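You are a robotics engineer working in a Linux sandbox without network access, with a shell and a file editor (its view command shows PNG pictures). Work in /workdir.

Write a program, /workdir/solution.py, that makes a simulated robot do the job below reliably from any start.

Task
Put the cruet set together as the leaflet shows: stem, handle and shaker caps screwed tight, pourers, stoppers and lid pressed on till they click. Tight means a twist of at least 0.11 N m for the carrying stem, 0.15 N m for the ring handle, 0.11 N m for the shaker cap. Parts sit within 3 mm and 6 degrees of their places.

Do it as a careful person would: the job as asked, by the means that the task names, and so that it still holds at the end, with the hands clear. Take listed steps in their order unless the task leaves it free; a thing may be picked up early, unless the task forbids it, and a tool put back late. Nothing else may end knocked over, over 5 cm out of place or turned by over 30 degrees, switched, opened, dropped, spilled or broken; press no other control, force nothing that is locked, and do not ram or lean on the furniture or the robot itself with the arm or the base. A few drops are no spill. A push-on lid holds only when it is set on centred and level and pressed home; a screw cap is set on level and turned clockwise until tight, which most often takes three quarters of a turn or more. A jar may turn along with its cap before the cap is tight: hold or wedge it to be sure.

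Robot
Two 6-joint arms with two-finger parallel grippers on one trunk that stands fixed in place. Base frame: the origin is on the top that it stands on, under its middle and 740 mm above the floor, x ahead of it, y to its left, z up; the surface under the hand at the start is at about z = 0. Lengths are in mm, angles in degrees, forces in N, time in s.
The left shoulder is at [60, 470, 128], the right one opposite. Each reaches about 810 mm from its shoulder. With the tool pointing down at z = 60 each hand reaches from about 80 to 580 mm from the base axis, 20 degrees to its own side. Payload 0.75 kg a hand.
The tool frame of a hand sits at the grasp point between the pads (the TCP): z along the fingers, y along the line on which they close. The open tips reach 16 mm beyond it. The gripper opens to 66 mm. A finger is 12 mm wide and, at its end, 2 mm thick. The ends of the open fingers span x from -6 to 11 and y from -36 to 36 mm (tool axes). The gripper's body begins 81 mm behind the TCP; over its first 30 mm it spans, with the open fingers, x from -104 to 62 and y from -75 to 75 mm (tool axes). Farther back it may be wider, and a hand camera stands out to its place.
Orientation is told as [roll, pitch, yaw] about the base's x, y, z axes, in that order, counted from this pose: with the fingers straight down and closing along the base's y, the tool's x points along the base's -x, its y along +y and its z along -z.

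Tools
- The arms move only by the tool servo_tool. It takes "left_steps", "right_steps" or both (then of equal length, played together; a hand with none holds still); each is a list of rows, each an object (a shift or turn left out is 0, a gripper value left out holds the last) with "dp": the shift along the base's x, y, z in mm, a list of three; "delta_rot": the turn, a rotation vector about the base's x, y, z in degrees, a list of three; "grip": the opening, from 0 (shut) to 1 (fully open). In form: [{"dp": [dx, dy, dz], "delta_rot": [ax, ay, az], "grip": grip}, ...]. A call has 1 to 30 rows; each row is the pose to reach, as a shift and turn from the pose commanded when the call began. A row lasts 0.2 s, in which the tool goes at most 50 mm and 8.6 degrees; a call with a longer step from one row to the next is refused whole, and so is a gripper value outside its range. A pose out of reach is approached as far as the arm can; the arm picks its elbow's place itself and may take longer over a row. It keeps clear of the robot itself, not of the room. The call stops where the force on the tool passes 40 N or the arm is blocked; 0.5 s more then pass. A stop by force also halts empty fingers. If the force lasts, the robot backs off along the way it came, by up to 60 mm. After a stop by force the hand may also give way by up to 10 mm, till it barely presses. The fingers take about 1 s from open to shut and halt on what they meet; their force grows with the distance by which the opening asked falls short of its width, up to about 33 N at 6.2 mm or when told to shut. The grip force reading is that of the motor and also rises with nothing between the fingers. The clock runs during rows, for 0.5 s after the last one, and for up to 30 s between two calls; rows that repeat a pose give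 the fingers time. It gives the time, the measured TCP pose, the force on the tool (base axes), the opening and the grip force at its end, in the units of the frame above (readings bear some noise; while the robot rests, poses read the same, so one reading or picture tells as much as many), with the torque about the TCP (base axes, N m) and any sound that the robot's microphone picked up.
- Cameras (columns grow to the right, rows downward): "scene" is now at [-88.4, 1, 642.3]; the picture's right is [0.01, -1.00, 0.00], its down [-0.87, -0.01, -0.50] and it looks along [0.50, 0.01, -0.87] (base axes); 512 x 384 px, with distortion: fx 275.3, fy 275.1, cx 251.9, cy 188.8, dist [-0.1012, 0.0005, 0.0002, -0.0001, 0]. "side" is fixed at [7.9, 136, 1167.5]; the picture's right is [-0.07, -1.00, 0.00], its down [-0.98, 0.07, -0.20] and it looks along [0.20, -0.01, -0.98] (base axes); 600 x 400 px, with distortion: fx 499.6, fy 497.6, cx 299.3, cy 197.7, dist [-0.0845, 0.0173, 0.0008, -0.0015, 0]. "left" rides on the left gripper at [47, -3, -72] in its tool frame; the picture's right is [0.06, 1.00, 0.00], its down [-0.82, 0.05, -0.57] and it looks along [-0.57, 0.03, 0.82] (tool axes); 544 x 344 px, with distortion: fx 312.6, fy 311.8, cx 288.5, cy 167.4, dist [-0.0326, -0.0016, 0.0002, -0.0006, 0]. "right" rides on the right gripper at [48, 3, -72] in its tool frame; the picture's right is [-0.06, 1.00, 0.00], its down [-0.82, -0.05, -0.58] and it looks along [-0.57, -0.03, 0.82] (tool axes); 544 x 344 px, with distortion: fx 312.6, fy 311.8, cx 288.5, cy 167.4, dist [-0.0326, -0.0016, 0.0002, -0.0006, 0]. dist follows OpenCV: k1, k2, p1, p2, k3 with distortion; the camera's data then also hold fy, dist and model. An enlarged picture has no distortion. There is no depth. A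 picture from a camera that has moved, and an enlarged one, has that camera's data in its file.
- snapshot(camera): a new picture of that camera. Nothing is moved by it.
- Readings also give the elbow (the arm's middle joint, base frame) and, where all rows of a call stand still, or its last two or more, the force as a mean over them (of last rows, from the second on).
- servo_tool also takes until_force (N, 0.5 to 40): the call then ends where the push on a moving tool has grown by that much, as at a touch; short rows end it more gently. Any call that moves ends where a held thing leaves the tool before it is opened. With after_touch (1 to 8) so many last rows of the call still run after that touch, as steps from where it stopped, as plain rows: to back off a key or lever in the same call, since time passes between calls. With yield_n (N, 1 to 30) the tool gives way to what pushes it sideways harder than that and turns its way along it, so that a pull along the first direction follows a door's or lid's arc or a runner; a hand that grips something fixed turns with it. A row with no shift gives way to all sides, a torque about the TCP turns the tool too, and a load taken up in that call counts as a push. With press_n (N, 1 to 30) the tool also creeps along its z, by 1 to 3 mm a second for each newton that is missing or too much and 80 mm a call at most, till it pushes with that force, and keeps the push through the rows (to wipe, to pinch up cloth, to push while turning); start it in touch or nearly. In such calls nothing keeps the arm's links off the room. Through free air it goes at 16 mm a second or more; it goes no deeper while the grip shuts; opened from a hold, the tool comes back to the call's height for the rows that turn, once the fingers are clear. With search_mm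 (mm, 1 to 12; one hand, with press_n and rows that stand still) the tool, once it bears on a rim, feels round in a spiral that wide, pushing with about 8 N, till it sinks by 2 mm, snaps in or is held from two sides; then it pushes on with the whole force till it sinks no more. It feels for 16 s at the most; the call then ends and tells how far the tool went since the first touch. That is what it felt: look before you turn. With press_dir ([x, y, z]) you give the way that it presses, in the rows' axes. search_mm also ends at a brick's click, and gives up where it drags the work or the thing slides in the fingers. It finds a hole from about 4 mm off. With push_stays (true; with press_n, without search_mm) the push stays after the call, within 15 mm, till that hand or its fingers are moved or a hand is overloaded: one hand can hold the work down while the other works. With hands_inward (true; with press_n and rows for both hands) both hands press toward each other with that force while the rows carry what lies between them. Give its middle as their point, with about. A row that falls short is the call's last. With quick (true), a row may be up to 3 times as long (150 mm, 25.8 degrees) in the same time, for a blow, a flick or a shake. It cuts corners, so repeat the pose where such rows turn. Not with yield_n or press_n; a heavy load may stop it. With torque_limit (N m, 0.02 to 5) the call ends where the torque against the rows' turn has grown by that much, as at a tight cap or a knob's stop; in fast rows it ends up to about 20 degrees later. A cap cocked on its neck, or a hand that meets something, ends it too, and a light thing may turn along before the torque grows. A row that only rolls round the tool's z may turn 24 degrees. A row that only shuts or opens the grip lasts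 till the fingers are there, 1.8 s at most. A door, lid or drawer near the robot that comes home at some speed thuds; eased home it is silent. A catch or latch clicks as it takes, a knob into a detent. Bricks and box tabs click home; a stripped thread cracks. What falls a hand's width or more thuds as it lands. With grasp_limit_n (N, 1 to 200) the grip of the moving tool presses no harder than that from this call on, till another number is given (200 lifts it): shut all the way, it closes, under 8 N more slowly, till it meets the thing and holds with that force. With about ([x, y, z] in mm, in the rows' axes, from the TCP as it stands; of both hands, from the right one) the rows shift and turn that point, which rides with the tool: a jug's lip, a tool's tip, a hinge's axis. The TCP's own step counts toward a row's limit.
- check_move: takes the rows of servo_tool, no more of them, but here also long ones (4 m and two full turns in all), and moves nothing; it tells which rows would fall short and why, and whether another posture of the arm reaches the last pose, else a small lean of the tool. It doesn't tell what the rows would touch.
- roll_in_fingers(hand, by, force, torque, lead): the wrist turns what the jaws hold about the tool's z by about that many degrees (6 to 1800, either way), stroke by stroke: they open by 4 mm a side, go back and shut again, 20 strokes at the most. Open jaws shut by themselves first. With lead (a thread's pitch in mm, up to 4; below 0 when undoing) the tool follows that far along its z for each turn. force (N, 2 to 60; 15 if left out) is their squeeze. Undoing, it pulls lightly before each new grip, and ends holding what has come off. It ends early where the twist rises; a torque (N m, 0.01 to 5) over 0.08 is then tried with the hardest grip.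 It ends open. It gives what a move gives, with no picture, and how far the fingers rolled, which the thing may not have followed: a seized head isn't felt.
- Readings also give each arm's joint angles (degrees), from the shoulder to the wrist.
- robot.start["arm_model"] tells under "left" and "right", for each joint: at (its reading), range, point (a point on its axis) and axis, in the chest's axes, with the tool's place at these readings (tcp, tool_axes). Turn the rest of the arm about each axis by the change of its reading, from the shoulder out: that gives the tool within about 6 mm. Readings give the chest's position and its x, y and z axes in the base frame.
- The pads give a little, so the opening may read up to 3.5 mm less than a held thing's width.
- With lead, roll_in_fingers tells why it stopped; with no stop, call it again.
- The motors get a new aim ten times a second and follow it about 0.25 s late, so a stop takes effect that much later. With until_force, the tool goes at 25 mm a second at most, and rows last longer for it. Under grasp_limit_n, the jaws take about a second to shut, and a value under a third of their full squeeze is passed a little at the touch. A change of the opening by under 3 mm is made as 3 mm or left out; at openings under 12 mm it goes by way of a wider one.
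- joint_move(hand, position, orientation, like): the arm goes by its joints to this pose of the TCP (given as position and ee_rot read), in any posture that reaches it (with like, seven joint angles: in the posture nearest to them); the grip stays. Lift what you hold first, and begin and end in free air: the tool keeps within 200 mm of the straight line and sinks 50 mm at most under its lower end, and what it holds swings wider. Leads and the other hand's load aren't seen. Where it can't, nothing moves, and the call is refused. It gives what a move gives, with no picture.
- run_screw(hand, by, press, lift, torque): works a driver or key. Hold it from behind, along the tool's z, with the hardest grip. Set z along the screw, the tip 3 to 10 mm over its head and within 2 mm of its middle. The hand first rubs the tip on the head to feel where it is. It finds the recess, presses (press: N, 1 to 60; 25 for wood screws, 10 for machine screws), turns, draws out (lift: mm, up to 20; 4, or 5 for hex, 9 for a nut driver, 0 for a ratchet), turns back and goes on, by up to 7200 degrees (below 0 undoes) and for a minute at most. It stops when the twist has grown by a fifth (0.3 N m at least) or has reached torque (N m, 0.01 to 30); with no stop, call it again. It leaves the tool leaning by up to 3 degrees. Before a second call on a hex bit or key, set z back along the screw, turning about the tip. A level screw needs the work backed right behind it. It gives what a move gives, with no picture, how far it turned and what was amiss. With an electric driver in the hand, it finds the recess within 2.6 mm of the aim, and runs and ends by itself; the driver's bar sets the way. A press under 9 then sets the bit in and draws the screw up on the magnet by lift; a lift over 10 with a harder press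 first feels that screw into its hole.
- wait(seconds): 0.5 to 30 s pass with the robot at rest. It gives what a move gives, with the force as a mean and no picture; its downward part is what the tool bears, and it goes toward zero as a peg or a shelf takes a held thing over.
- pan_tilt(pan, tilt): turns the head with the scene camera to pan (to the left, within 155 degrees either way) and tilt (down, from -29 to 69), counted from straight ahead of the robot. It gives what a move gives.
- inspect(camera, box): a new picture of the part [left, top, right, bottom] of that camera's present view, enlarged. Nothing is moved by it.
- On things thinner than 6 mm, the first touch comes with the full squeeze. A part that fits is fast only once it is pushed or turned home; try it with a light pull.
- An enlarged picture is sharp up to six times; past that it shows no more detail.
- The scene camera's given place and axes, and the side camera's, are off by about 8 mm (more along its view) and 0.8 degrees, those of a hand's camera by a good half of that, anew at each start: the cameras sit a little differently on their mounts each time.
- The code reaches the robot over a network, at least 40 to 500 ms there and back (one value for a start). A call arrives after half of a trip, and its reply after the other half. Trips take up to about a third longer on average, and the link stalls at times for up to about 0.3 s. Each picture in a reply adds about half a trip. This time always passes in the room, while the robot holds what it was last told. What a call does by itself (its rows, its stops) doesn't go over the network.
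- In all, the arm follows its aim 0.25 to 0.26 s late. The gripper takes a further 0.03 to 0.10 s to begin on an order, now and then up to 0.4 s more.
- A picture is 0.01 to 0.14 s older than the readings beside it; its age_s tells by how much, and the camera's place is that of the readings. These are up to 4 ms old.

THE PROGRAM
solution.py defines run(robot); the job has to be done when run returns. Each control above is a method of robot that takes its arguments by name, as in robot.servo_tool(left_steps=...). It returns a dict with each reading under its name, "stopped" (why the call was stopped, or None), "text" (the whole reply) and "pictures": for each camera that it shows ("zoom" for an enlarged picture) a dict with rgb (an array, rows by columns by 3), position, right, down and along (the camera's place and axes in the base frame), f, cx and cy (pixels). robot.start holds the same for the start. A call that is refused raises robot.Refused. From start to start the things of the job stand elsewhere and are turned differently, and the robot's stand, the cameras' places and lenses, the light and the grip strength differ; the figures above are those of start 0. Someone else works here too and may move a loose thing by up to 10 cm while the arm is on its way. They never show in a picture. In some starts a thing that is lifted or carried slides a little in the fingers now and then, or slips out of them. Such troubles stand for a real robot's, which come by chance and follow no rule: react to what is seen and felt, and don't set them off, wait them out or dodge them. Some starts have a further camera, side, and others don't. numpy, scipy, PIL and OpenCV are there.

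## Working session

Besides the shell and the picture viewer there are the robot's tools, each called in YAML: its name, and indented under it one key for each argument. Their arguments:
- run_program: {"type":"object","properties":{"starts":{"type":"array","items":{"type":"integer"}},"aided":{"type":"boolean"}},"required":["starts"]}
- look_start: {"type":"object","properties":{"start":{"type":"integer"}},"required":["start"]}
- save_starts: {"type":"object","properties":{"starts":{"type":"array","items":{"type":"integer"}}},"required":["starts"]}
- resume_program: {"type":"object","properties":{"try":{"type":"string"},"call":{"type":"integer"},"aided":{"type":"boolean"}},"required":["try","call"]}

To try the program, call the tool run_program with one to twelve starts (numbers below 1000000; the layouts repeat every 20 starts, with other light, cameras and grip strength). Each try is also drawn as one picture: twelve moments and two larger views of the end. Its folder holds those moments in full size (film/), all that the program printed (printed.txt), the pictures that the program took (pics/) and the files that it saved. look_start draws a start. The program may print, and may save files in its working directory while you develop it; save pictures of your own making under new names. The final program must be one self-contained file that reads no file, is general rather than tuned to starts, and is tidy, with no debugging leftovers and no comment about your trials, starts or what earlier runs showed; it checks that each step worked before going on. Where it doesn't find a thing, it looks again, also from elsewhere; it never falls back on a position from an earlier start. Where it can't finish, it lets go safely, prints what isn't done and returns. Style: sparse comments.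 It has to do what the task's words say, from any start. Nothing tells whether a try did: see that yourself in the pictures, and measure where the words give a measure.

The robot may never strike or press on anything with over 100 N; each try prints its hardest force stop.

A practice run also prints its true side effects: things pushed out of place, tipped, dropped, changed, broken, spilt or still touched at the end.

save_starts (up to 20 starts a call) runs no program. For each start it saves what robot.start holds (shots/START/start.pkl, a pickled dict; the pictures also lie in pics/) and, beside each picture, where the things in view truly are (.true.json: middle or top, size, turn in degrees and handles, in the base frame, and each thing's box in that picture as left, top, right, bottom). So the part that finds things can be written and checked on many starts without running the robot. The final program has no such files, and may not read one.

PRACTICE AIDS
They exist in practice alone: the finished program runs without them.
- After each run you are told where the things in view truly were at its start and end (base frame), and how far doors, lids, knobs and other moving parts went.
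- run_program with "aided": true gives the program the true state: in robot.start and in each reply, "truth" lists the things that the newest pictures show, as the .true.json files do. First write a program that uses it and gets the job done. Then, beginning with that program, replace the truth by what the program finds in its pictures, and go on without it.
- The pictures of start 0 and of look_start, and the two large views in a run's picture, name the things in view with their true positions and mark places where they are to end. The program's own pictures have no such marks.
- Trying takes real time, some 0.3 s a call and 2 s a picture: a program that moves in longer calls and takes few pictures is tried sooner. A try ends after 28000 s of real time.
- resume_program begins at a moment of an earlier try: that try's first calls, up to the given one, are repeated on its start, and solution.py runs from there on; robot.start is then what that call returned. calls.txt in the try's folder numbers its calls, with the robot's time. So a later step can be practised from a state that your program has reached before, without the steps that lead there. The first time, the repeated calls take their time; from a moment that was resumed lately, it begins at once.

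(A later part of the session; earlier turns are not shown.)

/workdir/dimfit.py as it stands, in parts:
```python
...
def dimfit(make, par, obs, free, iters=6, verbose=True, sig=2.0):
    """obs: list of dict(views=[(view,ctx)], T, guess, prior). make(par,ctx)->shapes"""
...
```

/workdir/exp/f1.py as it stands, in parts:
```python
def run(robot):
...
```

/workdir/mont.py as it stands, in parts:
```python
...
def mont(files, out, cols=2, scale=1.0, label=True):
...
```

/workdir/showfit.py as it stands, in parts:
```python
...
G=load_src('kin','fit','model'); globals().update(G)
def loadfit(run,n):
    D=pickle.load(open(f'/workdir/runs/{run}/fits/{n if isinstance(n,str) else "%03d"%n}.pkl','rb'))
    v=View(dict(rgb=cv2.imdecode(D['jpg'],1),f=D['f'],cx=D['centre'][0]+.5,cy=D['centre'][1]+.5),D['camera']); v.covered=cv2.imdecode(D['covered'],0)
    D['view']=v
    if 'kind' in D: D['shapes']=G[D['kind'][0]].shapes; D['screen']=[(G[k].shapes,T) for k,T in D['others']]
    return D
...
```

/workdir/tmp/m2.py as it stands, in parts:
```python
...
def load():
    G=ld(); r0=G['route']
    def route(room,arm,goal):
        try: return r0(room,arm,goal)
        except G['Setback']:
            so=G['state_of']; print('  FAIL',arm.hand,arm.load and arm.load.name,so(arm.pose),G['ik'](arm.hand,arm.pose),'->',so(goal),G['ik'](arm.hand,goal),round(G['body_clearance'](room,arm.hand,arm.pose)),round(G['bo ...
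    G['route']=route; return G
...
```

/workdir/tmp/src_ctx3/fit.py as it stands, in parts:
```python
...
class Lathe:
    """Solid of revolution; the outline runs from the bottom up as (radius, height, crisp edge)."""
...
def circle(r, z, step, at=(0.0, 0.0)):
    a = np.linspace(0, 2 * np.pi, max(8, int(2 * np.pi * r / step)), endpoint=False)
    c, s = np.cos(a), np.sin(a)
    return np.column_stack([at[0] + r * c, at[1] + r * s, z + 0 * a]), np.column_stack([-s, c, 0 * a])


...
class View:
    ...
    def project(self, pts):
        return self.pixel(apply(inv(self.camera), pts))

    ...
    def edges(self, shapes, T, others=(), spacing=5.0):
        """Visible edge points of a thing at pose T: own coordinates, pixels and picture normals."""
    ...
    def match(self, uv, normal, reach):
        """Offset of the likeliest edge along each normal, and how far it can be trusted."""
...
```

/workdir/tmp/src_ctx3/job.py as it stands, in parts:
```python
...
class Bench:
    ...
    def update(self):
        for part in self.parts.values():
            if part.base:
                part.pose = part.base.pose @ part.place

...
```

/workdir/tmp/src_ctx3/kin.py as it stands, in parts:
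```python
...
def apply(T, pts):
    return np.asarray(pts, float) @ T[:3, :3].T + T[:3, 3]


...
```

```bash
cd /workdir && awk '/CHECKPOINT ring/,0' runs/020_start142/trace.txt | grep -v "^#" | grep -v "survey\|SURVEY" | cut -c1-150 | sed -n 76,105p; grep -n "SETBACK\|seek" runs/020_start142/trace.txt | cut -c1-200 | tail -32
```

```text
   stroke 6 1442 twist 0.08 [ 0.  -0.9 -4.2] 
   stroke 6 1448 twist 0.22 [-0.  -0.4 -4.2] 
   stroke 6 1454 twist 0.24 [-0.1 -0.6 -4.2] 
   stroke 6 1460 twist 0.3 [ 0.1 -0.4 -4.3] 
   fit 232 RING call 1506 share 0.39 n 129 moved [-0.1  0.  -0.  -0.1 -0.6  0.3] at [361.3 -59.  155. ]
SETBACK the ring is not where it was seen
   seek pepper cap 0.29 (array([357.2,  87.9,   0.1]), array([-0., -0.,  1.])) <pepper cap 385,33 z65-80 y164 t0 err [-27.8  54.9 -65.7]>
SCREW ring 4.8 right 0 [[204.0, -96.0]] [362.4 -59.5 176.   63.6   0.  -10. ]
   fit 233 RING call 1518 share 0.28 n 191 moved [ 1.3  1.9  0.3 -0.  -0.   2.5] at [364.  -57.1 155.3]
SETBACK the ring is not where it was seen
   seek pepper cap 0.31 (array([355.5,  86.7,   0. ]), array([ 0., -0.,  1.])) <pepper cap 385,33 z65-80 y164 t0 err [-29.5  53.7 -65.7]>
SCREW ring 6.0 right 0 [[204.0, -96.0]] [362.2 -59.4 176.   43.6   0.  -10. ]
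   fit 234 RING call 1528 share 0.28 n 213 moved [ 2.2  2.4 -0.9 -0.1 -0.1  1.3] at [364.9 -56.6 154.1]
SETBACK the ring is not where it was seen
   seek pepper cap 0.29 (array([355.7,  87.3,   0. ]), array([ 0., -0.,  1.])) <pepper cap 385,33 z65-80 y164 t0 err [-29.3  54.3 -65.7]>
SCREW ring 7.3 right -8 [[204.0, -96.0]] [362.5 -59.1 176.   43.6   0.   -8. ]
   fit 235 RING call 1538 share 0.30 n 202 moved [ 2.   1.8 -1.  -0.  -0.2  0.5] at [364.7 -57.1 154. ]
SETBACK the ring is not where it was seen
   seek pepper cap 0.32 (array([384.4, 273.2,   4.1]), array([0., 0., 1.])) <pepper cap 385,33 z65-80 y164 t0 err [ -0.6 240.2 -61.6]>
SCREW ring 6.7 right 0 [[204.0, -96.0]] [362.2 -59.4 176.   43.6   0.  -10. ]
   fit 236 RING call 1548 share 0.28 n 225 moved [ 1.9  2.4 -0.5 -0.1 -0.1 -0.3] at [364.6 -56.6 154.5]
SETBACK the ring is not where it was seen
   seek pepper cap 0.29 (array([356.6,  87.4,   0.1]), array([ 0., -0.,  1.])) <pepper cap 385,33 z65-80 y164 t0 err [-28.4  54.4 -65.7]>
SCREW ring 11.3 right -8 [[204.0, -96.0]] [362.5 -59.1 176.   43.6   0.   -8. ]
   fit 237 RING call 1558 share 0.30 n 221 moved [ 1.8  2.  -0.6  0.1  0.   1.6] at [364.4 -57.  154.4]
SETBACK the ring is not where it was seen
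   seek pepper cap 0.31 (array([356.9,  87.4,   0.1]), array([ 0., -0.,  1.])) <pepper cap 385,33 z65-80 y164 t0 err [-28.1  54.4 -65.7]>
SCREW ring 11.9 right 0 [[204.0, -96.0]] [362.4 -59.5 176.   63.6   0.  -10. ]
   fit 238 RING call 1568 share 0.31 n 186 moved [ 1.2  2.7  0.5  0.  -0.1  3.1] at [363.9 -56.2 155.5]
SETBACK the ring is not where it was seen
72:   seek pot 0.74 (array([308.4, 147.9,   3.9]), array([-0., -0.,  1.])) <pot 305,147 z4-74 y-91 t0 err [ 3.4  0.9 -0.1]>
73:   seek pepper shaker 0.65 (array([ 298.8, -362.1,    3.9]), array([-0.,  0.,  1.])) <pepper shaker 295,-360 z4-66 y-90 t0 err [ 3.8 -2.1 -0.1]>
74:   seek lid 0.76 (array([ 297.5, -239.1,    4.1]), array([0., 0., 1.])) <lid 295,-238 z4-23 y-90 t0 err [ 2.5 -1.1 -0.4]>
75:   seek stem 0.87 (array([483.2, 147.6,   3.9]), array([ 0., -0.,  1.])) <stem 480,147 z4-134 y-91 t0 err [ 3.3  0.5 -0.1]>
76:   seek ring 0.89 (array([ 473.4, -245.9,    3.9]), array([ 0., -0.,  1.])) <ring 470,-245 z4-64 y-90 t0 err [ 3.4 -0.9 -0.1]>
77:   seek salt cap 0.81 (array([ 297.7, -301.6,    4. ]), array([-0.,  0.,  1.])) <salt cap 295,-300 z4-19 y-90 t0 err [ 2.7 -1.6  0.2]>
78:   seek pepper cap 0.74 (array([308.6, 210.2,   4. ]), array([0., 0., 1.])) <pepper cap 306,209 z4-19 y-91 t0 err [2.6 1.2 0.3]>
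79:   seek salt shaker 0.71 (array([310.3, 271.1,   4. ]), array([-0., -0.,  1.])) <salt shaker 306,269 z4-66 y-91 t0 err [ 4.3  2.1 -0. ]>
262:   seek oil pourer 0.9 (array([366.9, 301.1,  17.3]), array([-0.8, -0.7, -0. ])) <oil pourer 350,287 z-2-37 y133 t92 err [2.8 1.9 0.2]>
529:SETBACK the oil stopper is not where it was seen
536:   seek oil stopper 0.8 (array([484. , 251.1,  11.9]), array([-1., -0.,  0.])) <oil stopper 472,250 z2-22 y93 t90 err [ 1.   0.6 -0.1]>
675:SETBACK the oil stopper does not go into its place
846:SETBACK the vinegar stopper does not go into its place
1069:SETBACK the salt shaker does not go into its place
1195:SETBACK the salt shaker does not go into its place
1213:SETBACK the salt shaker cannot be set down as it is held
1659:   seek pepper cap 0.3 (array([367.1,  88.7,   0.1]), array([-0., -0.,  1.])) <pepper cap 380,26 z65-80 y167 t0 err [-12.9  62.7 -65.6]>
1719:   seek pepper cap 0.3 (array([384.6, 273.2,   4.1]), array([ 0., -0.,  1.])) <pepper cap 385,33 z65-80 y164 t0 err [ -0.4 240.2 -61.6]>
1780:   seek pepper cap 0.3 (array([355.9,  87.5,   0. ]), array([ 0., -0.,  1.])) <pepper cap 385,33 z65-80 y164 t0 err [-29.1  54.5 -65.7]>
2000:SETBACK the ring is not where it was seen
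2008:   seek pepper cap 0.29 (array([357.2,  87.9,   0.1]), array([-0., -0.,  1.])) <pepper cap 385,33 z65-80 y164 t0 err [-27.8  54.9 -65.7]>
2016:SETBACK the ring is not where it was seen
2023:   seek pepper cap 0.31 (array([355.5,  86.7,   0. ]), array([ 0., -0.,  1.])) <pepper cap 385,33 z65-80 y164 t0 err [-29.5  53.7 -65.7]>
2030:SETBACK the ring is not where it was seen
2037:   seek pepper cap 0.29 (array([355.7,  87.3,   0. ]), array([ 0., -0.,  1.])) <pepper cap 385,33 z65-80 y164 t0 err [-29.3  54.3 -65.7]>
2044:SETBACK the ring is not where it was seen
2051:   seek pepper cap 0.32 (array([384.4, 273.2,   4.1]), array([0., 0., 1.])) <pepper cap 385,33 z65-80 y164 t0 err [ -0.6 240.2 -61.6]>
2058:SETBACK the ring is not where it was seen
2065:   seek pepper cap 0.29 (array([356.6,  87.4,   0.1]), array([ 0., -0.,  1.])) <pepper cap 385,33 z65-80 y164 t0 err [-28.4  54.4 -65.7]>
2072:SETBACK the ring is not where it was seen
2079:   seek pepper cap 0.31 (array([356.9,  87.4,   0.1]), array([ 0., -0.,  1.])) <pepper cap 385,33 z65-80 y164 t0 err [-28.1  54.4 -65.7]>
2086:SETBACK the ring is not where it was seen
```

```bash
cd /workdir && cat > tmp/g.py <<'EOF'
from showfit import *
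import glob
fs=sorted(glob.glob('runs/020_start142/fits/s*.pkl'))
for f in fs[-10:-5]:
    D=pickle.load(open(f,'rb'))
    print(f,[(k,t['centre'],t['yaw'],t['n']) for k in ('ring handle','carrying stem','cruet block') for t in D['truth'][k]])
print(pickle.load(open(fs[-1],'rb'))['truth']['ring handle'])
EOF
python3 - < tmp/g.py; grep -n "^#150[0-5]\|^#149" runs/020_start142/trace.txt | cut -c1-230; grep "survey oil" runs/020_start142/trace.txt | tail -12 | cut -c1-200; python3 showfit.py 020_start142 tmp/a.png 1 1.0 $(ls runs/020_start142/fits/s*.pkl | tail -1 | xargs basename | sed s/.pkl//)
```

```text
runs/020_start142/fits/s1161.pkl [('ring handle', [467.0, -248.0, 34.0], -91.0, 1161), ('carrying stem', [359.0, -67.0, 100.0], -149.0, 1161), ('cruet block', [340.0, -36.0, 23.0], -150.0, 1161)]
runs/020_start142/fits/s1252.pkl [('ring handle', [467.0, -248.0, 34.0], -91.0, 1252), ('carrying stem', [359.0, -67.0, 100.0], -149.0, 1252), ('cruet block', [340.0, -36.0, 23.0], -150.0, 1252)]
runs/020_start142/fits/s1299.pkl [('ring handle', [467.0, -248.0, 34.0], -91.0, 1299), ('carrying stem', [359.0, -59.0, 100.0], -151.0, 1299), ('cruet block', [342.0, -27.0, 23.0], -152.0, 1299)]
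runs/020_start142/fits/s1346.pkl [('ring handle', [467.0, -248.0, 34.0], -91.0, 1346), ('carrying stem', [359.0, -59.0, 100.0], -151.0, 1346), ('cruet block', [342.0, -27.0, 23.0], -152.0, 1346)]
runs/020_start142/fits/s1515.pkl [('ring handle', [359.0, -59.0, 185.0], -71.0, 1515), ('carrying stem', [359.0, -59.0, 100.0], -154.0, 1515), ('cruet block', [342.0, -27.0, 23.0], -152.0, 1515)]
[{'name': 'ring handle', 'centre': [359.0, -59.0, 185.0], 'size': [46.0, 18.0, 60.0], 'yaw': -71.0, 'tilt': 0, 'foot_top_z': [155.0, 215.0], 'n': 1566}]
209:#149 t=358.6 servo_tool right n=19 [[-2.3, -1.8, -0.0], [-3.7, -0.8, 150.0]]  -> p=[362.5, -77.2, 90.7] r=[1.2, -0.1, -158.9] F=[6.8, 7.4, 1.1] M=[-0.06, 0.03, -0.09] w=24.6 g=0.1 
1969:#1490 t=2947.4 servo_tool right n=1 [[-0.0, -0.2, -0.0], [0.1, 0.0, -6.0]] {'torque_limit': 0.3} -> p=[362.5, -58.1, 169.4] r=[-0.8, -0.9, -17.8] F=[4.7, 4.8, 5.5] M=[0.17, -0.15, 0.15] w=17.0 g=30.2 
1971:#1491 t=2948.7 servo_tool right n=1 [[-0.1, -0.1, -0.0], [0.1, 0.0, -6.0]] {'torque_limit': 0.3} -> p=[362.4, -58.4, 169.4] r=[-0.7, -1.0, -23.7] F=[7.6, 7.7, 7.7] M=[-0.15, 0.02, 0.11] w=17.0 g=29.8 
1973:#1492 t=2949.8 servo_tool right n=1 [[-0.1, -0.1, -0.0], [0.1, 0.0, -6.0]] {'torque_limit': 0.3} -> p=[362.3, -58.6, 169.3] r=[-0.6, -1.0, -29.7] F=[3.3, 1.5, 5.0] M=[0.15, -0.11, 0.16] w=17.0 g=29.8 
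1975:#1493 t=2951.2 servo_tool right n=1 [[-0.1, -0.1, -0.0], [0.1, 0.0, -6.0]] {'torque_limit': 0.3} -> p=[362.3, -58.9, 169.3] r=[-0.5, -1.0, -35.9] F=[4.3, 3.4, 5.8] M=[-0.05, -0.02, 0.08] w=17.0 g=29.8 
1977:#1494 t=2952.4 servo_tool right n=1 [[-0.1, -0.1, -0.0], [0.1, 0.0, -6.0]] {'torque_limit': 0.3} -> p=[362.1, -59.2, 169.3] r=[-0.3, -1.1, -41.9] F=[7.2, 7.4, 8.0] M=[-0.12, 0.24, 0.13] w=17.0 g=30.4 
1979:#1495 t=2953.6 servo_tool right n=1 [[-0.1, -0.1, -0.0], [0.1, 0.0, -6.0]] {'torque_limit': 0.3} -> p=[361.9, -59.3, 169.3] r=[-0.2, -1.1, -47.6] F=[4.9, 5.7, 7.2] M=[0.12, -0.12, 0.11] w=17.0 g=29.7 
1981:#1496 t=2954.7 servo_tool right n=1 [[-0.1, -0.1, -0.0], [0.1, 0.0, -6.0]] {'torque_limit': 0.3} -> p=[361.4, -59.7, 169.0] r=[0.0, -1.0, -53.8] F=[6.9, 8.6, 7.9] M=[-0.14, 0.18, 0.12] w=17.0 g=30.2 
1983:#1497 t=2955.9 servo_tool right n=1 [[-0.1, -0.1, -0.0], [0.1, 0.0, -6.0]] {'torque_limit': 0.3} -> p=[361.1, -60.0, 169.1] r=[0.0, -1.0, -59.7] F=[-3.9, -6.9, -0.7] M=[0.21, -0.21, 0.16] w=17.0 g=29.6 
1985:#1498 t=2957.1 servo_tool right n=1 [[-0.1, -0.1, -0.0], [0.1, 0.0, -6.0]] {'torque_limit': 0.3} -> p=[361.1, -59.4, 169.0] r=[0.2, -1.0, -65.6] F=[6.2, 8.2, 7.2] M=[-0.12, 0.14, 0.14] w=17.0 g=30.1 
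1987:#1499 t=2958.2 servo_tool right n=1 [[-0.1, -0.1, -0.0], [0.1, 0.0, -6.0]] {'torque_limit': 0.3} -> p=[360.7, -59.1, 169.0] r=[0.3, -0.9, -71.7] F=[3.9, 2.2, 3.6] M=[-0.11, 0.13, 0.08] w=16.5 g=30.0 
1989:#1500 t=2959.6 servo_tool right n=1 [[-0.2, -0.0, -0.0], [0.1, 0.0, -6.0]] {'torque_limit': 0.3} -> p=[360.4, -59.0, 169.2] r=[0.6, -1.0, -77.8] F=[1.9, -0.1, 1.8] M=[-0.06, 0.12, 0.08] w=16.2 g=30.1 
1991:#1501 t=2960.8 servo_tool right n=1 [[-0.2, -0.0, -0.0], [0.1, 0.0, -6.0]] {'torque_limit': 0.3} -> p=[360.2, -58.5, 169.2] r=[0.7, -0.8, -83.3] F=[3.5, 2.7, 4.1] M=[-0.13, -0.05, 0.22] w=15.9 g=30.0 
1993:#1502 t=2962.0 servo_tool right n=1 [[-0.2, -0.0, 0.0], [0.1, 0.0, -6.0]] {'torque_limit': 0.3} -> p=[360.0, -58.7, 169.2] r=[0.7, -0.8, -89.4] F=[-2.7, -5.6, 0.3] M=[0.14, -0.17, 0.24] w=15.9 g=30.4 
1995:#1503 t=2963.2 servo_tool right n=1 [[-0.2, 0.0, 0.0], [0.1, 0.0, -6.0]] {'torque_limit': 0.3} -> p=[360.0, -58.5, 169.1] r=[0.8, -0.7, -95.3] F=[3.9, 3.1, 3.0] M=[0.12, -0.09, 0.3] w=15.9 g=30.3 
1997:#1504 t=2965.0 servo_tool right n=1 [0.9]  -> p=[358.8, -58.4, 168.1] r=[0.7, -0.8, -95.9] F=[3.0, 2.3, 1.2] M=[0.02, -0.12, 0.06] w=62.4 g=0.1 
1998:#1505 t=2970.8 servo_tool right n=24 [[2.8, 0.9, 4.2], [4.2, 0.7, -178.9]]  -> p=[361.0, -57.4, 172.9] r=[-0.6, 0.9, 84.7] F=[-6.6, -9.9, -3.8] M=[0.08, -0.09, -0.06] w=62.4 g=0.0 
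   survey oilcr=0.76 oilpo=0.61 oilst=0.65 vincr=0.77 vinpo=0.65 vinst=0.53 potpo=0.73 pepsh=0.71 lidli=0.77 stest=0.80 rinri=0.85 salca=0.73 pepca=0.83 salsh=0.75
   survey oilcr=0.76 oilpo=0.61 oilst=0.66 vincr=0.76 vinpo=0.68 vinst=0.54 potpo=0.73 pepsh=0.63 lidli=0.77 stest=0.79 rinri=0.84 salca=0.72 pepca=0.80 salsh=0.75
   survey oilcr=0.72 oilpo=0.66 oilst=0.76 vincr=0.60 vinpo=0.89 vinst=0.69 potpo=0.68 pepsh=0.62 lidli=0.77 stest=0.81 rinri=0.85 salca=0.80 pepca=0.82 salsh=0.68
   survey oilcr=0.77 oilpo=0.58 oilst=0.66 vincr=0.77 vinpo=0.62 vinst=0.52 potpo=0.67 pepsh=0.43 lidli=0.77 stest=0.85 rinri=0.85 salca=0.79 pepca=0.33 salsh=0.78
   survey oilcr=0.76 oilpo=0.62 oilst=0.69 vincr=0.76 vinpo=0.64 vinst=0.53 potpo=0.87 pepsh=0.47 lidli=0.77 stest=0.81 rinri=0.85 salca=0.80 pepca=0.36 salsh=0.69
   survey oilcr=0.76 oilpo=0.61 oilst=0.67 vincr=0.76 vinpo=0.64 vinst=0.49 potpo=0.50 pepsh=0.46 lidli=0.54 stest=0.80 rinri=0.84 salca=0.82 pepca=0.35 salsh=0.76
   survey oilcr=0.72 oilpo=0.48 oilst=0.67 vincr=0.75 vinpo=0.65 vinst=0.50 potpo=0.53 pepsh=0.46 lidli=0.55 stest=0.77 rinri=0.49 salca=0.77 pepca=0.34 salsh=0.76
   survey oilcr=0.72 oilpo=0.47 oilst=0.68 vincr=0.75 vinpo=0.65 vinst=0.50 potpo=0.54 pepsh=0.46 lidli=0.56 stest=0.77 rinri=0.51 salca=0.77 pepca=0.34 salsh=0.76
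   survey oilcr=0.72 oilpo=0.47 oilst=0.67 vincr=0.75 vinpo=0.65 vinst=0.50 potpo=0.53 pepsh=0.46 lidli=0.55 stest=0.78 rinri=0.51 salca=0.77 pepca=0.34 salsh=0.76
   survey oilcr=0.72 oilpo=0.47 oilst=0.67 vincr=0.75 vinpo=0.65 vinst=0.49 potpo=0.53 pepsh=0.46 lidli=0.55 stest=0.79 rinri=0.50 salca=0.77 pepca=0.34 salsh=0.76
   survey oilcr=0.72 oilpo=0.47 oilst=0.67 vincr=0.75 vinpo=0.65 vinst=0.50 potpo=0.53 pepsh=0.46 lidli=0.56 stest=0.78 rinri=0.50 salca=0.77 pepca=0.34 salsh=0.76
   survey oilcr=0.72 oilpo=0.47 oilst=0.67 vincr=0.75 vinpo=0.65 vinst=0.50 potpo=0.53 pepsh=0.46 lidli=0.55 stest=0.77 rinri=0.50 salca=0.77 pepca=0.34 salsh=0.76
```

View /workdir/tmp/a.png

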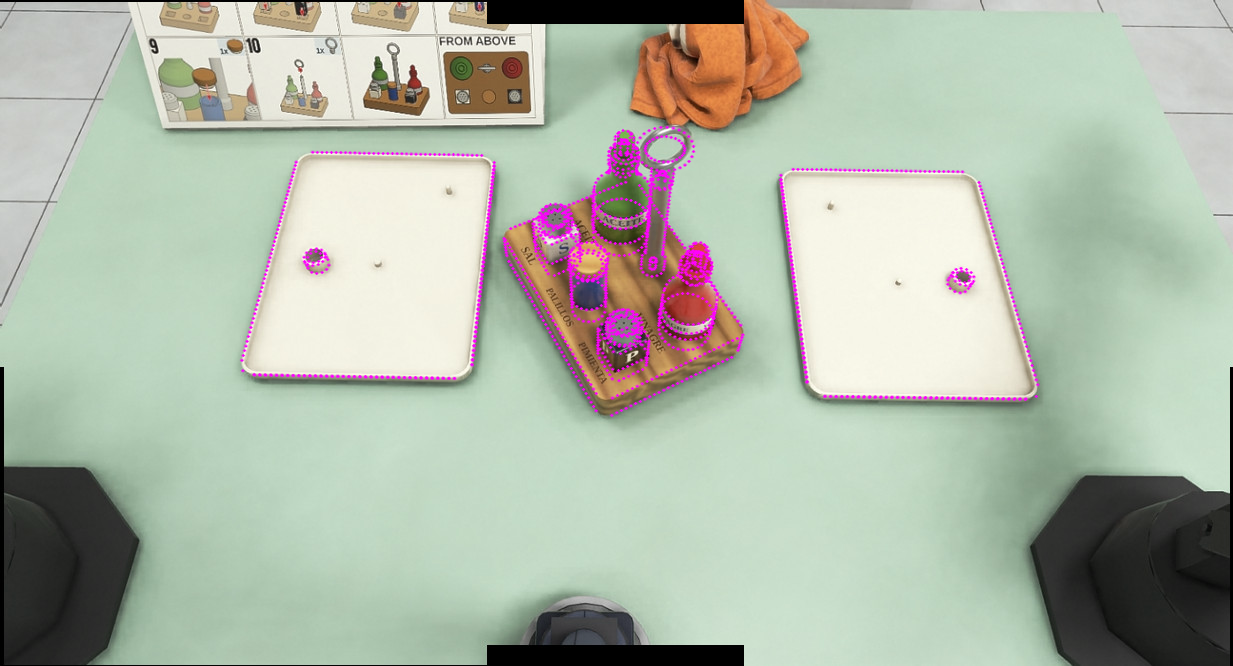

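```bash
cd /workdir && grep -n "oil stopper\|oil pourer" runs/020_start142/trace.txt | cut -c1-220 | head -16; sed -n '925,1260p' runs/020_start142/trace.txt | grep -v "^#" | grep -v "survey\|SURVEY\|above" | cut -c1-150 | awk 'NR<16 || /SETBACK|CHOOSE|seated|placed|BLOCK/'
```

```text
11:   seek oil pourer 0.69 (array([374. , 299.1,  17.3]), array([-0.8, -0.6, -0. ])) <oil pourer 361,276 z3-31 y-141 t92 err [-1.4 11.4  0.3]>
12:   seek oil stopper 0.74 (array([405.1, 194.1,  11.9]), array([ 1. , -0.1, -0. ])) <oil stopper 420,181 z4-20 y107 t90 err [-3.9 12.5 -0.1]>
29:SURVEY call 11 t 12.6 cpu 10.1 unknown [] off [('block', '<block 350,-39 z0-46 y-152 t0 err [-4.9 15.2 -0. ]>'), ('stem', '<stem 480,147 z4-134 y-91 t0 err [-6.6 10.3 -0.2]>'), ('oil cruet', '<oil cruet 466,252 z4-109
67:   seek oil pourer 0.7 (array([378.4, 289.9,  17.3]), array([-0.8, -0.6, -0. ])) <oil pourer 361,276 z3-31 y-141 t92 err [3.  2.  0.3]>
68:   seek oil stopper 0.78 (array([431.5, 182.6,  11.9]), array([-1.,  0.,  0.])) <oil stopper 420,181 z4-20 y107 t90 err [ 0.5  1.6 -0.1]>
262:   seek oil pourer 0.9 (array([366.9, 301.1,  17.3]), array([-0.8, -0.7, -0. ])) <oil pourer 350,287 z-2-37 y133 t92 err [2.8 1.9 0.2]>
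359:CHOOSE oil pourer left 75 0.2 9.6 2.3 [353.7 284.9  29.   41.5  17.  -15. ] [427.7 -49.6 125.8  65.1   0.   75. ]
364:   found [-0.8 -0.  -0.2  0.7 -0.8 -1. ] <oil pourer 349,287 z-2-37 y133 t92 err [ 2.1  1.6 -0.4]>
422:   seated oil pourer pecks 5 [0.1 0.1 0.2] [-0.  0.  1.]
426:   placed oil pourer 0.55 [0.4 0.1 0.7] <oil pourer 419,-61 z107-144 y126 t0 err [ 1.3 -0.1  1.5]> <oil cruet 418,-61 z13-118 y-95 t0 err [ 1.9 -0.3 -0.5]>
427:PRESS oil pourer 1.9 right [45.  0. -5.]
524:CHOOSE oil stopper left 75 0.2 1.0 0.0 [413.3 189.   24.1  -2.6   0.  -15. ] [424.2 -48.6 143.1  81.8   0.   75. ]
529:SETBACK the oil stopper is not where it was seen
536:   seek oil stopper 0.8 (array([484. , 251.1,  11.9]), array([-1., -0.,  0.])) <oil stopper 472,250 z2-22 y93 t90 err [ 1.   0.6 -0.1]>
540:CHOOSE oil stopper left 63 0.1 2.5 0.3 [467.7 250.4  23.6   2.3   0.  -27. ] [421.  -49.2 145.6  96.8   0.   63. ]
544:   found [ -18.9   -1.    -0.7   -0.8   -0.  -179.8] <oil stopper 472,250 z2-22 y93 t90 err [ 4.   0.6 -0.9]>
CHECKPOINT salt_shaker call 688 t 1385.7
CHOOSE salt shaker left 15 1.0 0.0 1.8 [303.5 269.8  57.8 -88.1   0.   15. ] [397.8   8.6  67.6 111.9   0.   15. ]
   fit 110 SHAKER call 698 share 0.63 n 295 moved [-1.6 -1.7  0.5  0.1 -0.2 -0.2] at [301.7 272.8   3.8]
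   found [-1.8 -1.7  0.5  0.   0.  -0.2] <salt shaker 299,272 z4-66 y-88 t0 err [ 2.5  0.7 -0.2]>
   fit 111 SHAKER call 705 share 0.68 n 290 moved [ 0.4 -0.2  0.6  0.2 -0.5  0.1] at [301.9 273.1   4.2]
   fit 112 SHAKER call 707 share 0.66 n 290 moved [ 0.1  0.   0.1 -0.  -0.2 -0.3] at [297.2 278.9  26.1]
   fit 113 SHAKER call 710 share 0.74 n 294 moved [-0.   0.1 -0.1  0.1  0.1  0.5] at [399.3   8.3  54.6]
   fit 114 BLOCK call 711 share 0.78 n 149 moved [-0.8  0.3 -0.4  0.1  0.  -0.1] at [349.8 -50.5  -0.4]
   peck 0 [-0.2 -1.1 22.1] mouth 22.0 across [-0.9 -0.4 -0. ]
   fit 115 SHAKER call 717 share 0.74 n 294 moved [ 0.   0.   0.1  0.1 -0.1  0.1] at [395.6   6.7  36.9]
   peck 1 [ 2.3 -3.3 22.7] mouth 22.0 across [-0.9 -0.4 -0. ]
   fit 116 SHAKER call 726 share 0.69 n 297 moved [ 0.1 -0.6  0.1 -0.7 -0.1  0.2] at [397.2   5.   39.3]
   peck 2 [ 0.7  0.6 21.9] mouth 22.0 across [-0.9 -0.4 -0. ]
   fit 117 SHAKER call 732 share 0.72 n 296 moved [ 0.1  0.2 -0.1  0.2 -0.1 -0.1] at [396.4   7.4  37.3]
   peck 3 [ 2.  -3.6 22.8] mouth 22.0 across [-0.9 -0.4 -0. ]
   fit 119 BLOCK call 741 share 0.76 n 126 moved [-0.5  0.5 -0.3  0.2  0.   0.3] at [349.2 -50.   -0.3]
   fit 124 BLOCK call 772 share 0.78 n 142 moved [-0.7  1.  -0.2  0.2  0.   0.6] at [348.5 -49.1  -0.2]
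SETBACK the salt shaker does not go into its place
   fit 130 BLOCK call 817 share 0.78 n 141 moved [-0.7  0.2 -0.4  0.1 -0.1 -0.2] at [348.  -48.6  -0.4]
   fit 135 BLOCK call 848 share 0.79 n 137 moved [-1.2  1.2 -0.3  0.1  0.   0.9] at [346.8 -47.4  -0.3]
   fit 140 BLOCK call 878 share 0.77 n 137 moved [-0.2  0.7 -0.3  0.1 -0.1  0.2] at [346.5 -46.7  -0.3]
SETBACK the salt shaker does not go into its place
SETBACK the salt shaker cannot be set down as it is held
CHOOSE salt shaker left -15 1.6 0.1 3.0 [301.8 275.6  59.7 -88.7   0.  -15. ] [392.1  12.4  68.4 -65.4  -0.  -15. ]
   fit 150 BLOCK call 943 share 0.85 n 131 moved [-0.1  0.7 -0.3  0.1 -0.2  0. ] at [346.5 -46.   -0.3]
```

```bash
cd /workdir && sed -n '925,1330p' runs/020_start142/trace.txt | grep  "peck\|SETBACK\|placed\|CHOOSE" | cut -c1-120 | sed 's/mouth.*//' | paste - - - | head -16; python3 showfit.py 020_start142 tmp/a.png 3 0.9 113 114 115 129 130 131
```

```text
CHOOSE salt shaker left 15 1.0 0.0 1.8 [303.5 269.8  57.8 -88.1   0.   15. ] [397.8   8.6  67.6 111.9   0.   15. ]	   peck 0 [-0.2 -1.1 22.1] 	   peck 1 [ 2.3 -3.3 22.7] 
   peck 2 [ 0.7  0.6 21.9] 	   peck 3 [ 2.  -3.6 22.8] 	   peck 4 [-1.  1. 19.] 
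   peck 5 [ 2.  -3.2 22.8] 	   peck 6 [-0.3 -2.7 22.7] 	   peck 7 [ 1.2 -0.5 22.8] 
   peck 8 [ 1.4 -3.9 22.6] 	   peck 9 [-0.4  1.  21.5] 	   peck 10 [ 2.6 -2.4 22.6] 
   peck 11 [-1.3 -3.2 22.7] 	SETBACK the salt shaker does not go into its place	   peck 0 [ 2.3 -4.2 22.5] 
   peck 1 [ 0.9 -2.1 22.8] 	   peck 2 [ 2.7 -2.7 22.6] 	   peck 3 [-0.  -2.  22.7] 
   peck 4 [ 0.2  0.6 19.9] 	   peck 5 [ 2.8 -3.5 22.5] 	   peck 6 [-1.6  0.  21.5] 
   peck 7 [ 1.9  0.2 22.5] 	   peck 8 [ 3.  -4.5 22.6] 	   peck 9 [-1.   0.8 19.4] 
   peck 10 [ 2.7 -2.5 22.7] 	   peck 11 [ 0.6 -4.2 22.7] 	SETBACK the salt shaker does not go into its place
SETBACK the salt shaker cannot be set down as it is held	CHOOSE salt shaker left -15 1.6 0.1 3.0 [301.8 275.6  59.7 -88.7   0.  -15. ] [392.1  12.4  68.4 -65.4  -0.  -15. ]	   peck 0 [ 1.2 -2.3 22.1] 
   peck 1 [ 1.5 -2.3 22.1] 	   peck 2 [ 0.6 -1.8 21.9] 	   peck 3 [ 0.8 -0.9 21.5] 
   peck 4 [ 0.2 -0.8 16.3] 	   seated salt shaker pecks 5 [ 0.2 -1.3  1. ] [-0.  0.  1.]	   placed salt shaker 0.73 [ 0.7 -1.1  0.5] <salt shaker 390,11 z13-75 y-65 t0 err [ 3.1 -0.4  0.5]> <block 343,-46 z0-4
CHOOSE pepper shaker right 15 1.0 0.0 0.1 [ 300.1 -364.4   55.9   -1.4    0.    15. ] [270.9 -39.9  67.6 114.6   0.   15	   peck 0 [-0.3  3.1 21.9] 	   peck 1 [ 0.2  1.6 20.9] 
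   peck 2 [ 0.9  1.8 21.2] 		
```

View /workdir/tmp/a.png

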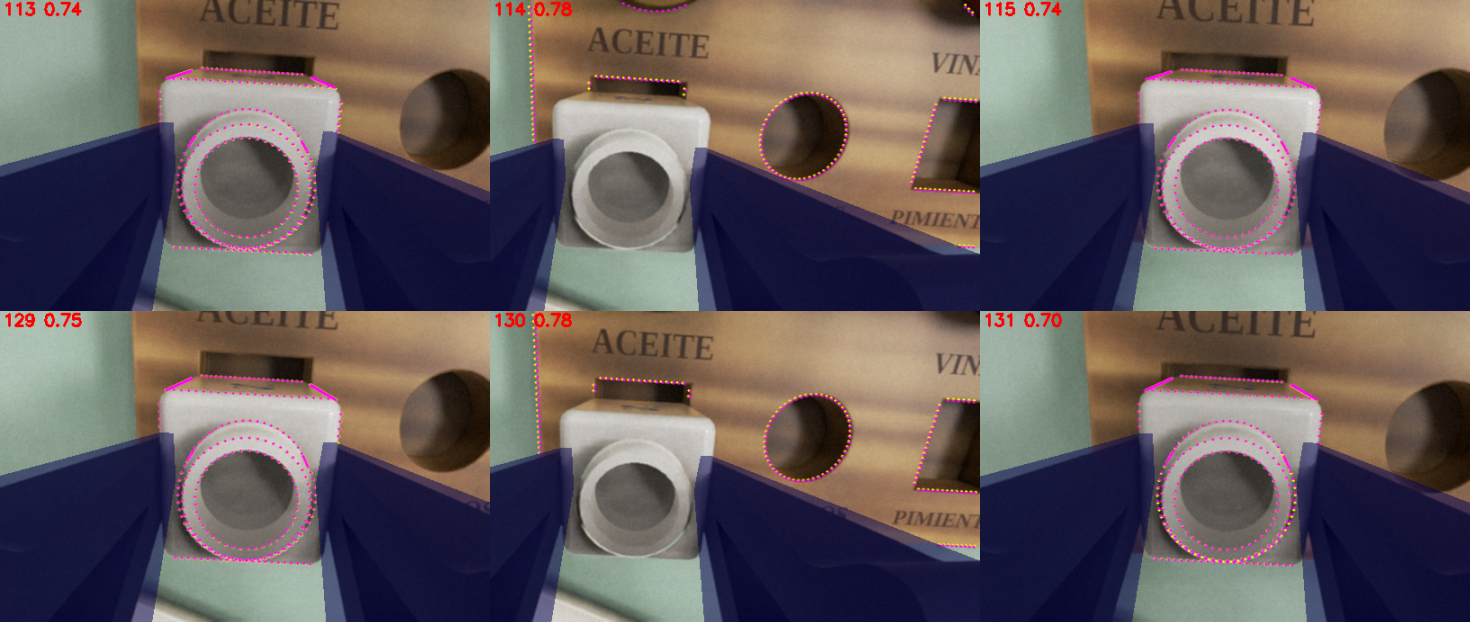

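```bash
cd /workdir && for r in 140 142 153 155; do echo $r $(grep "  fit .*POURER" runs/020_start$r/trace.txt | awk '{printf "%s:%s:%s ", $2, substr($3,1,1), $7}'); done; cat > tmp/crop.py <<'EOF'
from showfit import *
def crop(run,n,size=330,overlay=True,shapes=None,T=None):
    D=loadfit(run,n); v=D['view']; T=D['pose'] if T is None else T; shapes=shapes or D['shapes']
    uv=v.project(apply(T,G[D['kind'][0]].points)); c=(uv.min(0)+uv.max(0))/2; s=size/(np.ptp(uv,axis=0).max()*1.15)
    im=cv2.warpAffine(v.rgb[...,::-1],np.array([[s,0,size/2-s*c[0]],[0,s,size/2-s*c[1]]]),(size,size),flags=cv2.INTER_CUBIC)
    im=(255*(im/255.)**0.7).astype(np.uint8)
    if overlay:
        for u in v.edges(shapes,T,D['screen'],spacing=7)[1]: cv2.circle(im,tuple(np.round((s*(u-c)+size/2)*16).astype(int)),12,(255,0,255),-1,cv2.LINE_AA,4)
    cv2.putText(im,f"{run[-3:]}:{n} {D['share']:.2f}",(3,14),0,0.45,(0,0,255),1); return im
EOF
```

```text
140 38:O:0.52 39:O:0.55 40:O:0.57 41:O:0.57 43:O:0.48 44:O:0.43 45:V:0.80 46:V:0.73 47:V:0.83 48:V:0.77 50:V:0.70 51:V:0.53 56:O:0.44 61:O:0.46 66:O:0.44 72:O:0.45 80:V:0.58
142 40:O:0.57 41:O:0.54 42:O:0.55 43:O:0.61 45:O:0.62 46:O:0.65 47:O:0.62 48:O:0.63 50:O:0.55 51:O:0.43 52:V:0.58 53:V:0.62 54:V:0.65 55:V:0.68 57:V:0.56 58:V:0.54 65:O:0.46 70:O:0.54 75:O:0.59 81:O:0.45 88:V:0.61 93:V:0.68 98:V:0.62 104:V:0.65
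153 51:O:0.73 52:O:0.62 53:O:0.76 54:O:0.72 56:O:0.75 57:O:0.71 59:O:0.75 60:O:0.70 62:O:0.71 63:O:0.69 64:O:0.63 65:O:0.74 66:O:0.71 68:O:0.73 69:O:0.69 71:O:0.75 72:O:0.70 74:O:0.72 75:O:0.70 76:O:0.66 77:O:0.72 78:O:0.74 80:O:0.75
155 41:O:0.78 42:O:0.69 43:O:0.75 44:O:0.74 46:O:0.78 47:O:0.70 49:O:0.78 50:O:0.68 52:O:0.70 53:O:0.76 54:O:0.67 55:O:0.67 56:O:0.71 58:O:0.63 59:O:0.69 60:O:0.60 61:O:0.67 63:O:0.66 64:O:0.72 65:O:0.68 66:O:0.70 68:O:0.73 69:O:0.68 70:O:0.71 71:O:0.72 72:O:0.69 74:O:0.68 75:O:0.63 76:O:0.57 77:O:0.63 79:O:0.52 80:O:0.61 81:O:0.63 82:O:0.68 83:O:0.61 84:V:0.69 85:V:0.74 86:V:0.75 87:V:0.76 89:V:0.62 90:V:0.57 96:O:0.57 101:O:0.62 106:O:0.58 112:O:0.51 119:V:0.71
```

```bash
cd /workdir && cat > tmp/c.py <<'EOF'
exec(open('tmp/crop.py').read())
L=[(140,38),(140,40),(142,40),(142,65),(142,75),(153,51),(155,41),(155,96),(140,45),(142,52),(142,88),(155,84)]
mont([crop(f'020_start{a}',b) for a,b in L],'tmp/a.png',4,1.0)
EOF
python3 - < tmp/c.py
```

```text
(no output)
```

View /workdir/tmp/a.png

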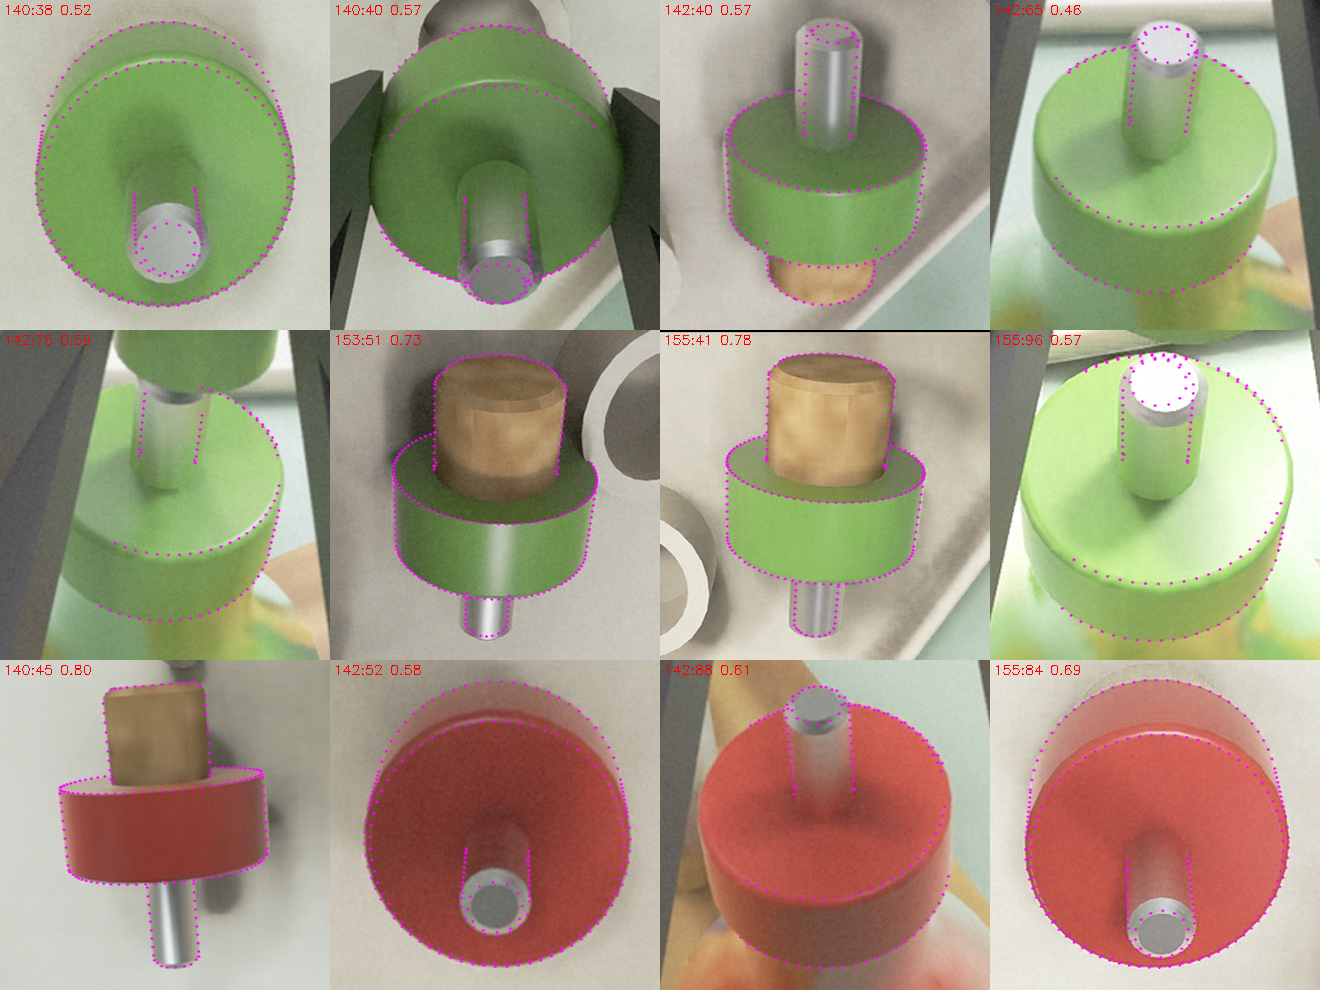

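```bash
cd /workdir && cat > tmp/d.py <<'EOF'
import showfit, re
from dimfit import *
def gather(kind,runs=(140,142,153,155),most=22):
    obs=[]
    for r in runs:
        for l in open(f'runs/020_start{r}/trace.txt'):
            m=re.match(r'   fit (\d+) (\w+) call \d+ share ([\d.]+) n (\d+)',l)
            if m and m[2]==kind and float(m[3])>0.4 and not (r in (153,155) and kind=='OIL_POURER' and 55<int(m[1])<84): obs.append((r,int(m[1])))
    obs=[obs[int(i)] for i in np.linspace(0,len(obs)-1,min(most,len(obs)))]
    out=[]
    for r,n in obs:
        D=showfit.loadfit(f'020_start{r}',n); out.append(dict(views=[(D['view'],None)],T=D['pose'],guess=D['guess'],prior=D['prior'],others=D['screen']))
    return out
def mk(p,c): return [Lathe([(p['ck']-1.1,0,0),(p['ck'],1.1,0),(p['ck'],p['z0'],0),(p['R'],p['z0'],1),(p['R'],p['z1']-p['b'],0),(p['R']-p['b'],p['z1'],1),(p['s'],p['z1'],0),(p['s'],p['H']-1,1),(p['t'],p['H'],1)])]
if __name__=='__main__':
  for kind,p in (('OIL_POURER',dict(ck=8.1,s=4,t=3)),('VINEGAR_POURER',dict(ck=6.6,s=3.25,t=2.25))):
    p.update(z0=12,R=13.4,z1=23.1,b=0.3,H=37.1)
    dimfit(mk,p,gather(kind),['ck','s','t','z0','R','z1','b','H'],iters=4,sig=0.5)
EOF
time python3 - < tmp/d.py
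```

```text
share 0.77 ck=8.10(0.03) s=4.02(0.01) t=3.01(0.02) z0=12.14(0.04) R=13.49(0.04) z1=23.05(0.07) b=0.25(0.02) H=37.55(0.11)
share 0.74 ck=6.60(0.02) s=3.24(0.01) t=2.21(0.01) z0=12.21(0.03) R=13.42(0.03) z1=23.24(0.05) b=0.18(0.02) H=37.53(0.07)
real	0m3.916s
user	0m3.990s
sys	0m0.067s
```

```bash
cd /workdir && python3 - <<'EOF'
import re,collections,numpy as np
S=collections.defaultdict(list)
for r in (140,142,153,155):
    for l in open(f'runs/020_start{r}/trace.txt'):
        m=re.match(r'   fit (\d+) (\w+) call \d+ share ([\d.]+) n (\d+)',l)
        if m: S[m[2]].append((float(m[3]),r,int(m[1])))
for k,v in S.items():
    v.sort(); print(k,len(v),np.percentile([a[0] for a in v],[10,50,90]).round(2),[x for x in v if x[0]>0][:4])
EOF
grep -A3 "CHOOSE .*\(stopper\|cap\|lid\|pot\)" runs/020_start{140,142,155}/trace.txt | grep "fit " | cut -c1-70; grep -B1 "placed .*\(cap\|lid\|pot\)" runs/020_start142/trace.txt | cut -c1-60
```

```text
BLOCK 73 [0.77 0.9  0.92] [(0.43, 142, 1), (0.67, 153, 30), (0.67, 153, 40), (0.68, 153, 35)]
STEM 54 [0.61 0.75 0.82] [(0.32, 155, 23), (0.45, 153, 14), (0.56, 140, 14), (0.57, 153, 13)]
OIL 46 [0.   0.68 0.87] [(0.6, 140, 31), (0.6, 140, 42), (0.62, 153, 29), (0.63, 142, 28)]
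VINEGAR 28 [0.58 0.66 0.77] [(0.5, 153, 44), (0.57, 153, 43), (0.57, 155, 36), (0.59, 155, 34)]
OIL_POURER 86 [0.5  0.67 0.75] [(0.43, 140, 44), (0.43, 142, 51), (0.44, 140, 56), (0.44, 140, 66)]
VINEGAR_POURER 24 [0.56 0.66 0.77] [(0.53, 140, 51), (0.54, 142, 58), (0.56, 142, 57), (0.57, 155, 90)]
STOPPER 96 [0.6  0.71 0.78] [(0.06, 142, 59), (0.46, 142, 83), (0.51, 140, 75), (0.53, 140, 82)]
SHAKER 58 [0.64 0.7  0.76] [(0.55, 142, 159), (0.63, 142, 110), (0.63, 142, 146), (0.64, 142, 144)]
CAP 24 [0.62 0.75 0.8 ] [(0.45, 142, 178), (0.49, 142, 182), (0.61, 142, 184), (0.66, 142, 181)]
POT 8 [0.72 0.8  0.87] [(0.68, 142, 199), (0.74, 142, 198), (0.79, 142, 201), (0.8, 142, 202)]
LID 6 [0.76 0.87 0.94] [(0.74, 142, 209), (0.77, 142, 210), (0.85, 142, 207), (0.89, 142, 205)]
RING 26 [0.29 0.63 0.68] [(0.28, 142, 233), (0.28, 142, 234), (0.28, 142, 236), (0.3, 142, 235)]
runs/020_start142/trace.txt-   fit 60 STOPPER call 394 share 0.59 n 23
runs/020_start142/trace.txt-   fit 170 CAP call 1054 share 0.78 n 245 
runs/020_start142/trace.txt-   fit 184 CAP call 1164 share 0.61 n 218 
runs/020_start142/trace.txt-   fit 196 POT call 1255 share 0.87 n 251 
runs/020_start142/trace.txt-   fit 204 LID call 1302 share 0.91 n 129 
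runs/020_start155/trace.txt-   fit 92 STOPPER call 557 share 0.73 n 14
   fit 175 CAP call 1074 share 0.75 n 271 moved [-0.1  0.1 -
   placed salt cap 0.75 [-0.1  0.1  4.5] <salt cap 390,11 z7
--
   fit 189 CAP call 1183 share 0.75 n 258 moved [-0.3  0.1 -
   placed pepper cap 0.75 [-0.3  0.1  5. ] <pepper cap 267,-
--
   fit 203 POT call 1291 share 0.80 n 235 moved [-0.  -0.2  
   placed pot 0.8 [-0.  -0.2  0.6] <pot 324,-7 z13-83 y69 t0
--
   fit 209 LID call 1324 share 0.74 n 153 moved [-0.2  0.2 -
   placed lid 0.74 [-0.2  0.2  1.8] <lid 327,2 z76-95 y86 t0
```

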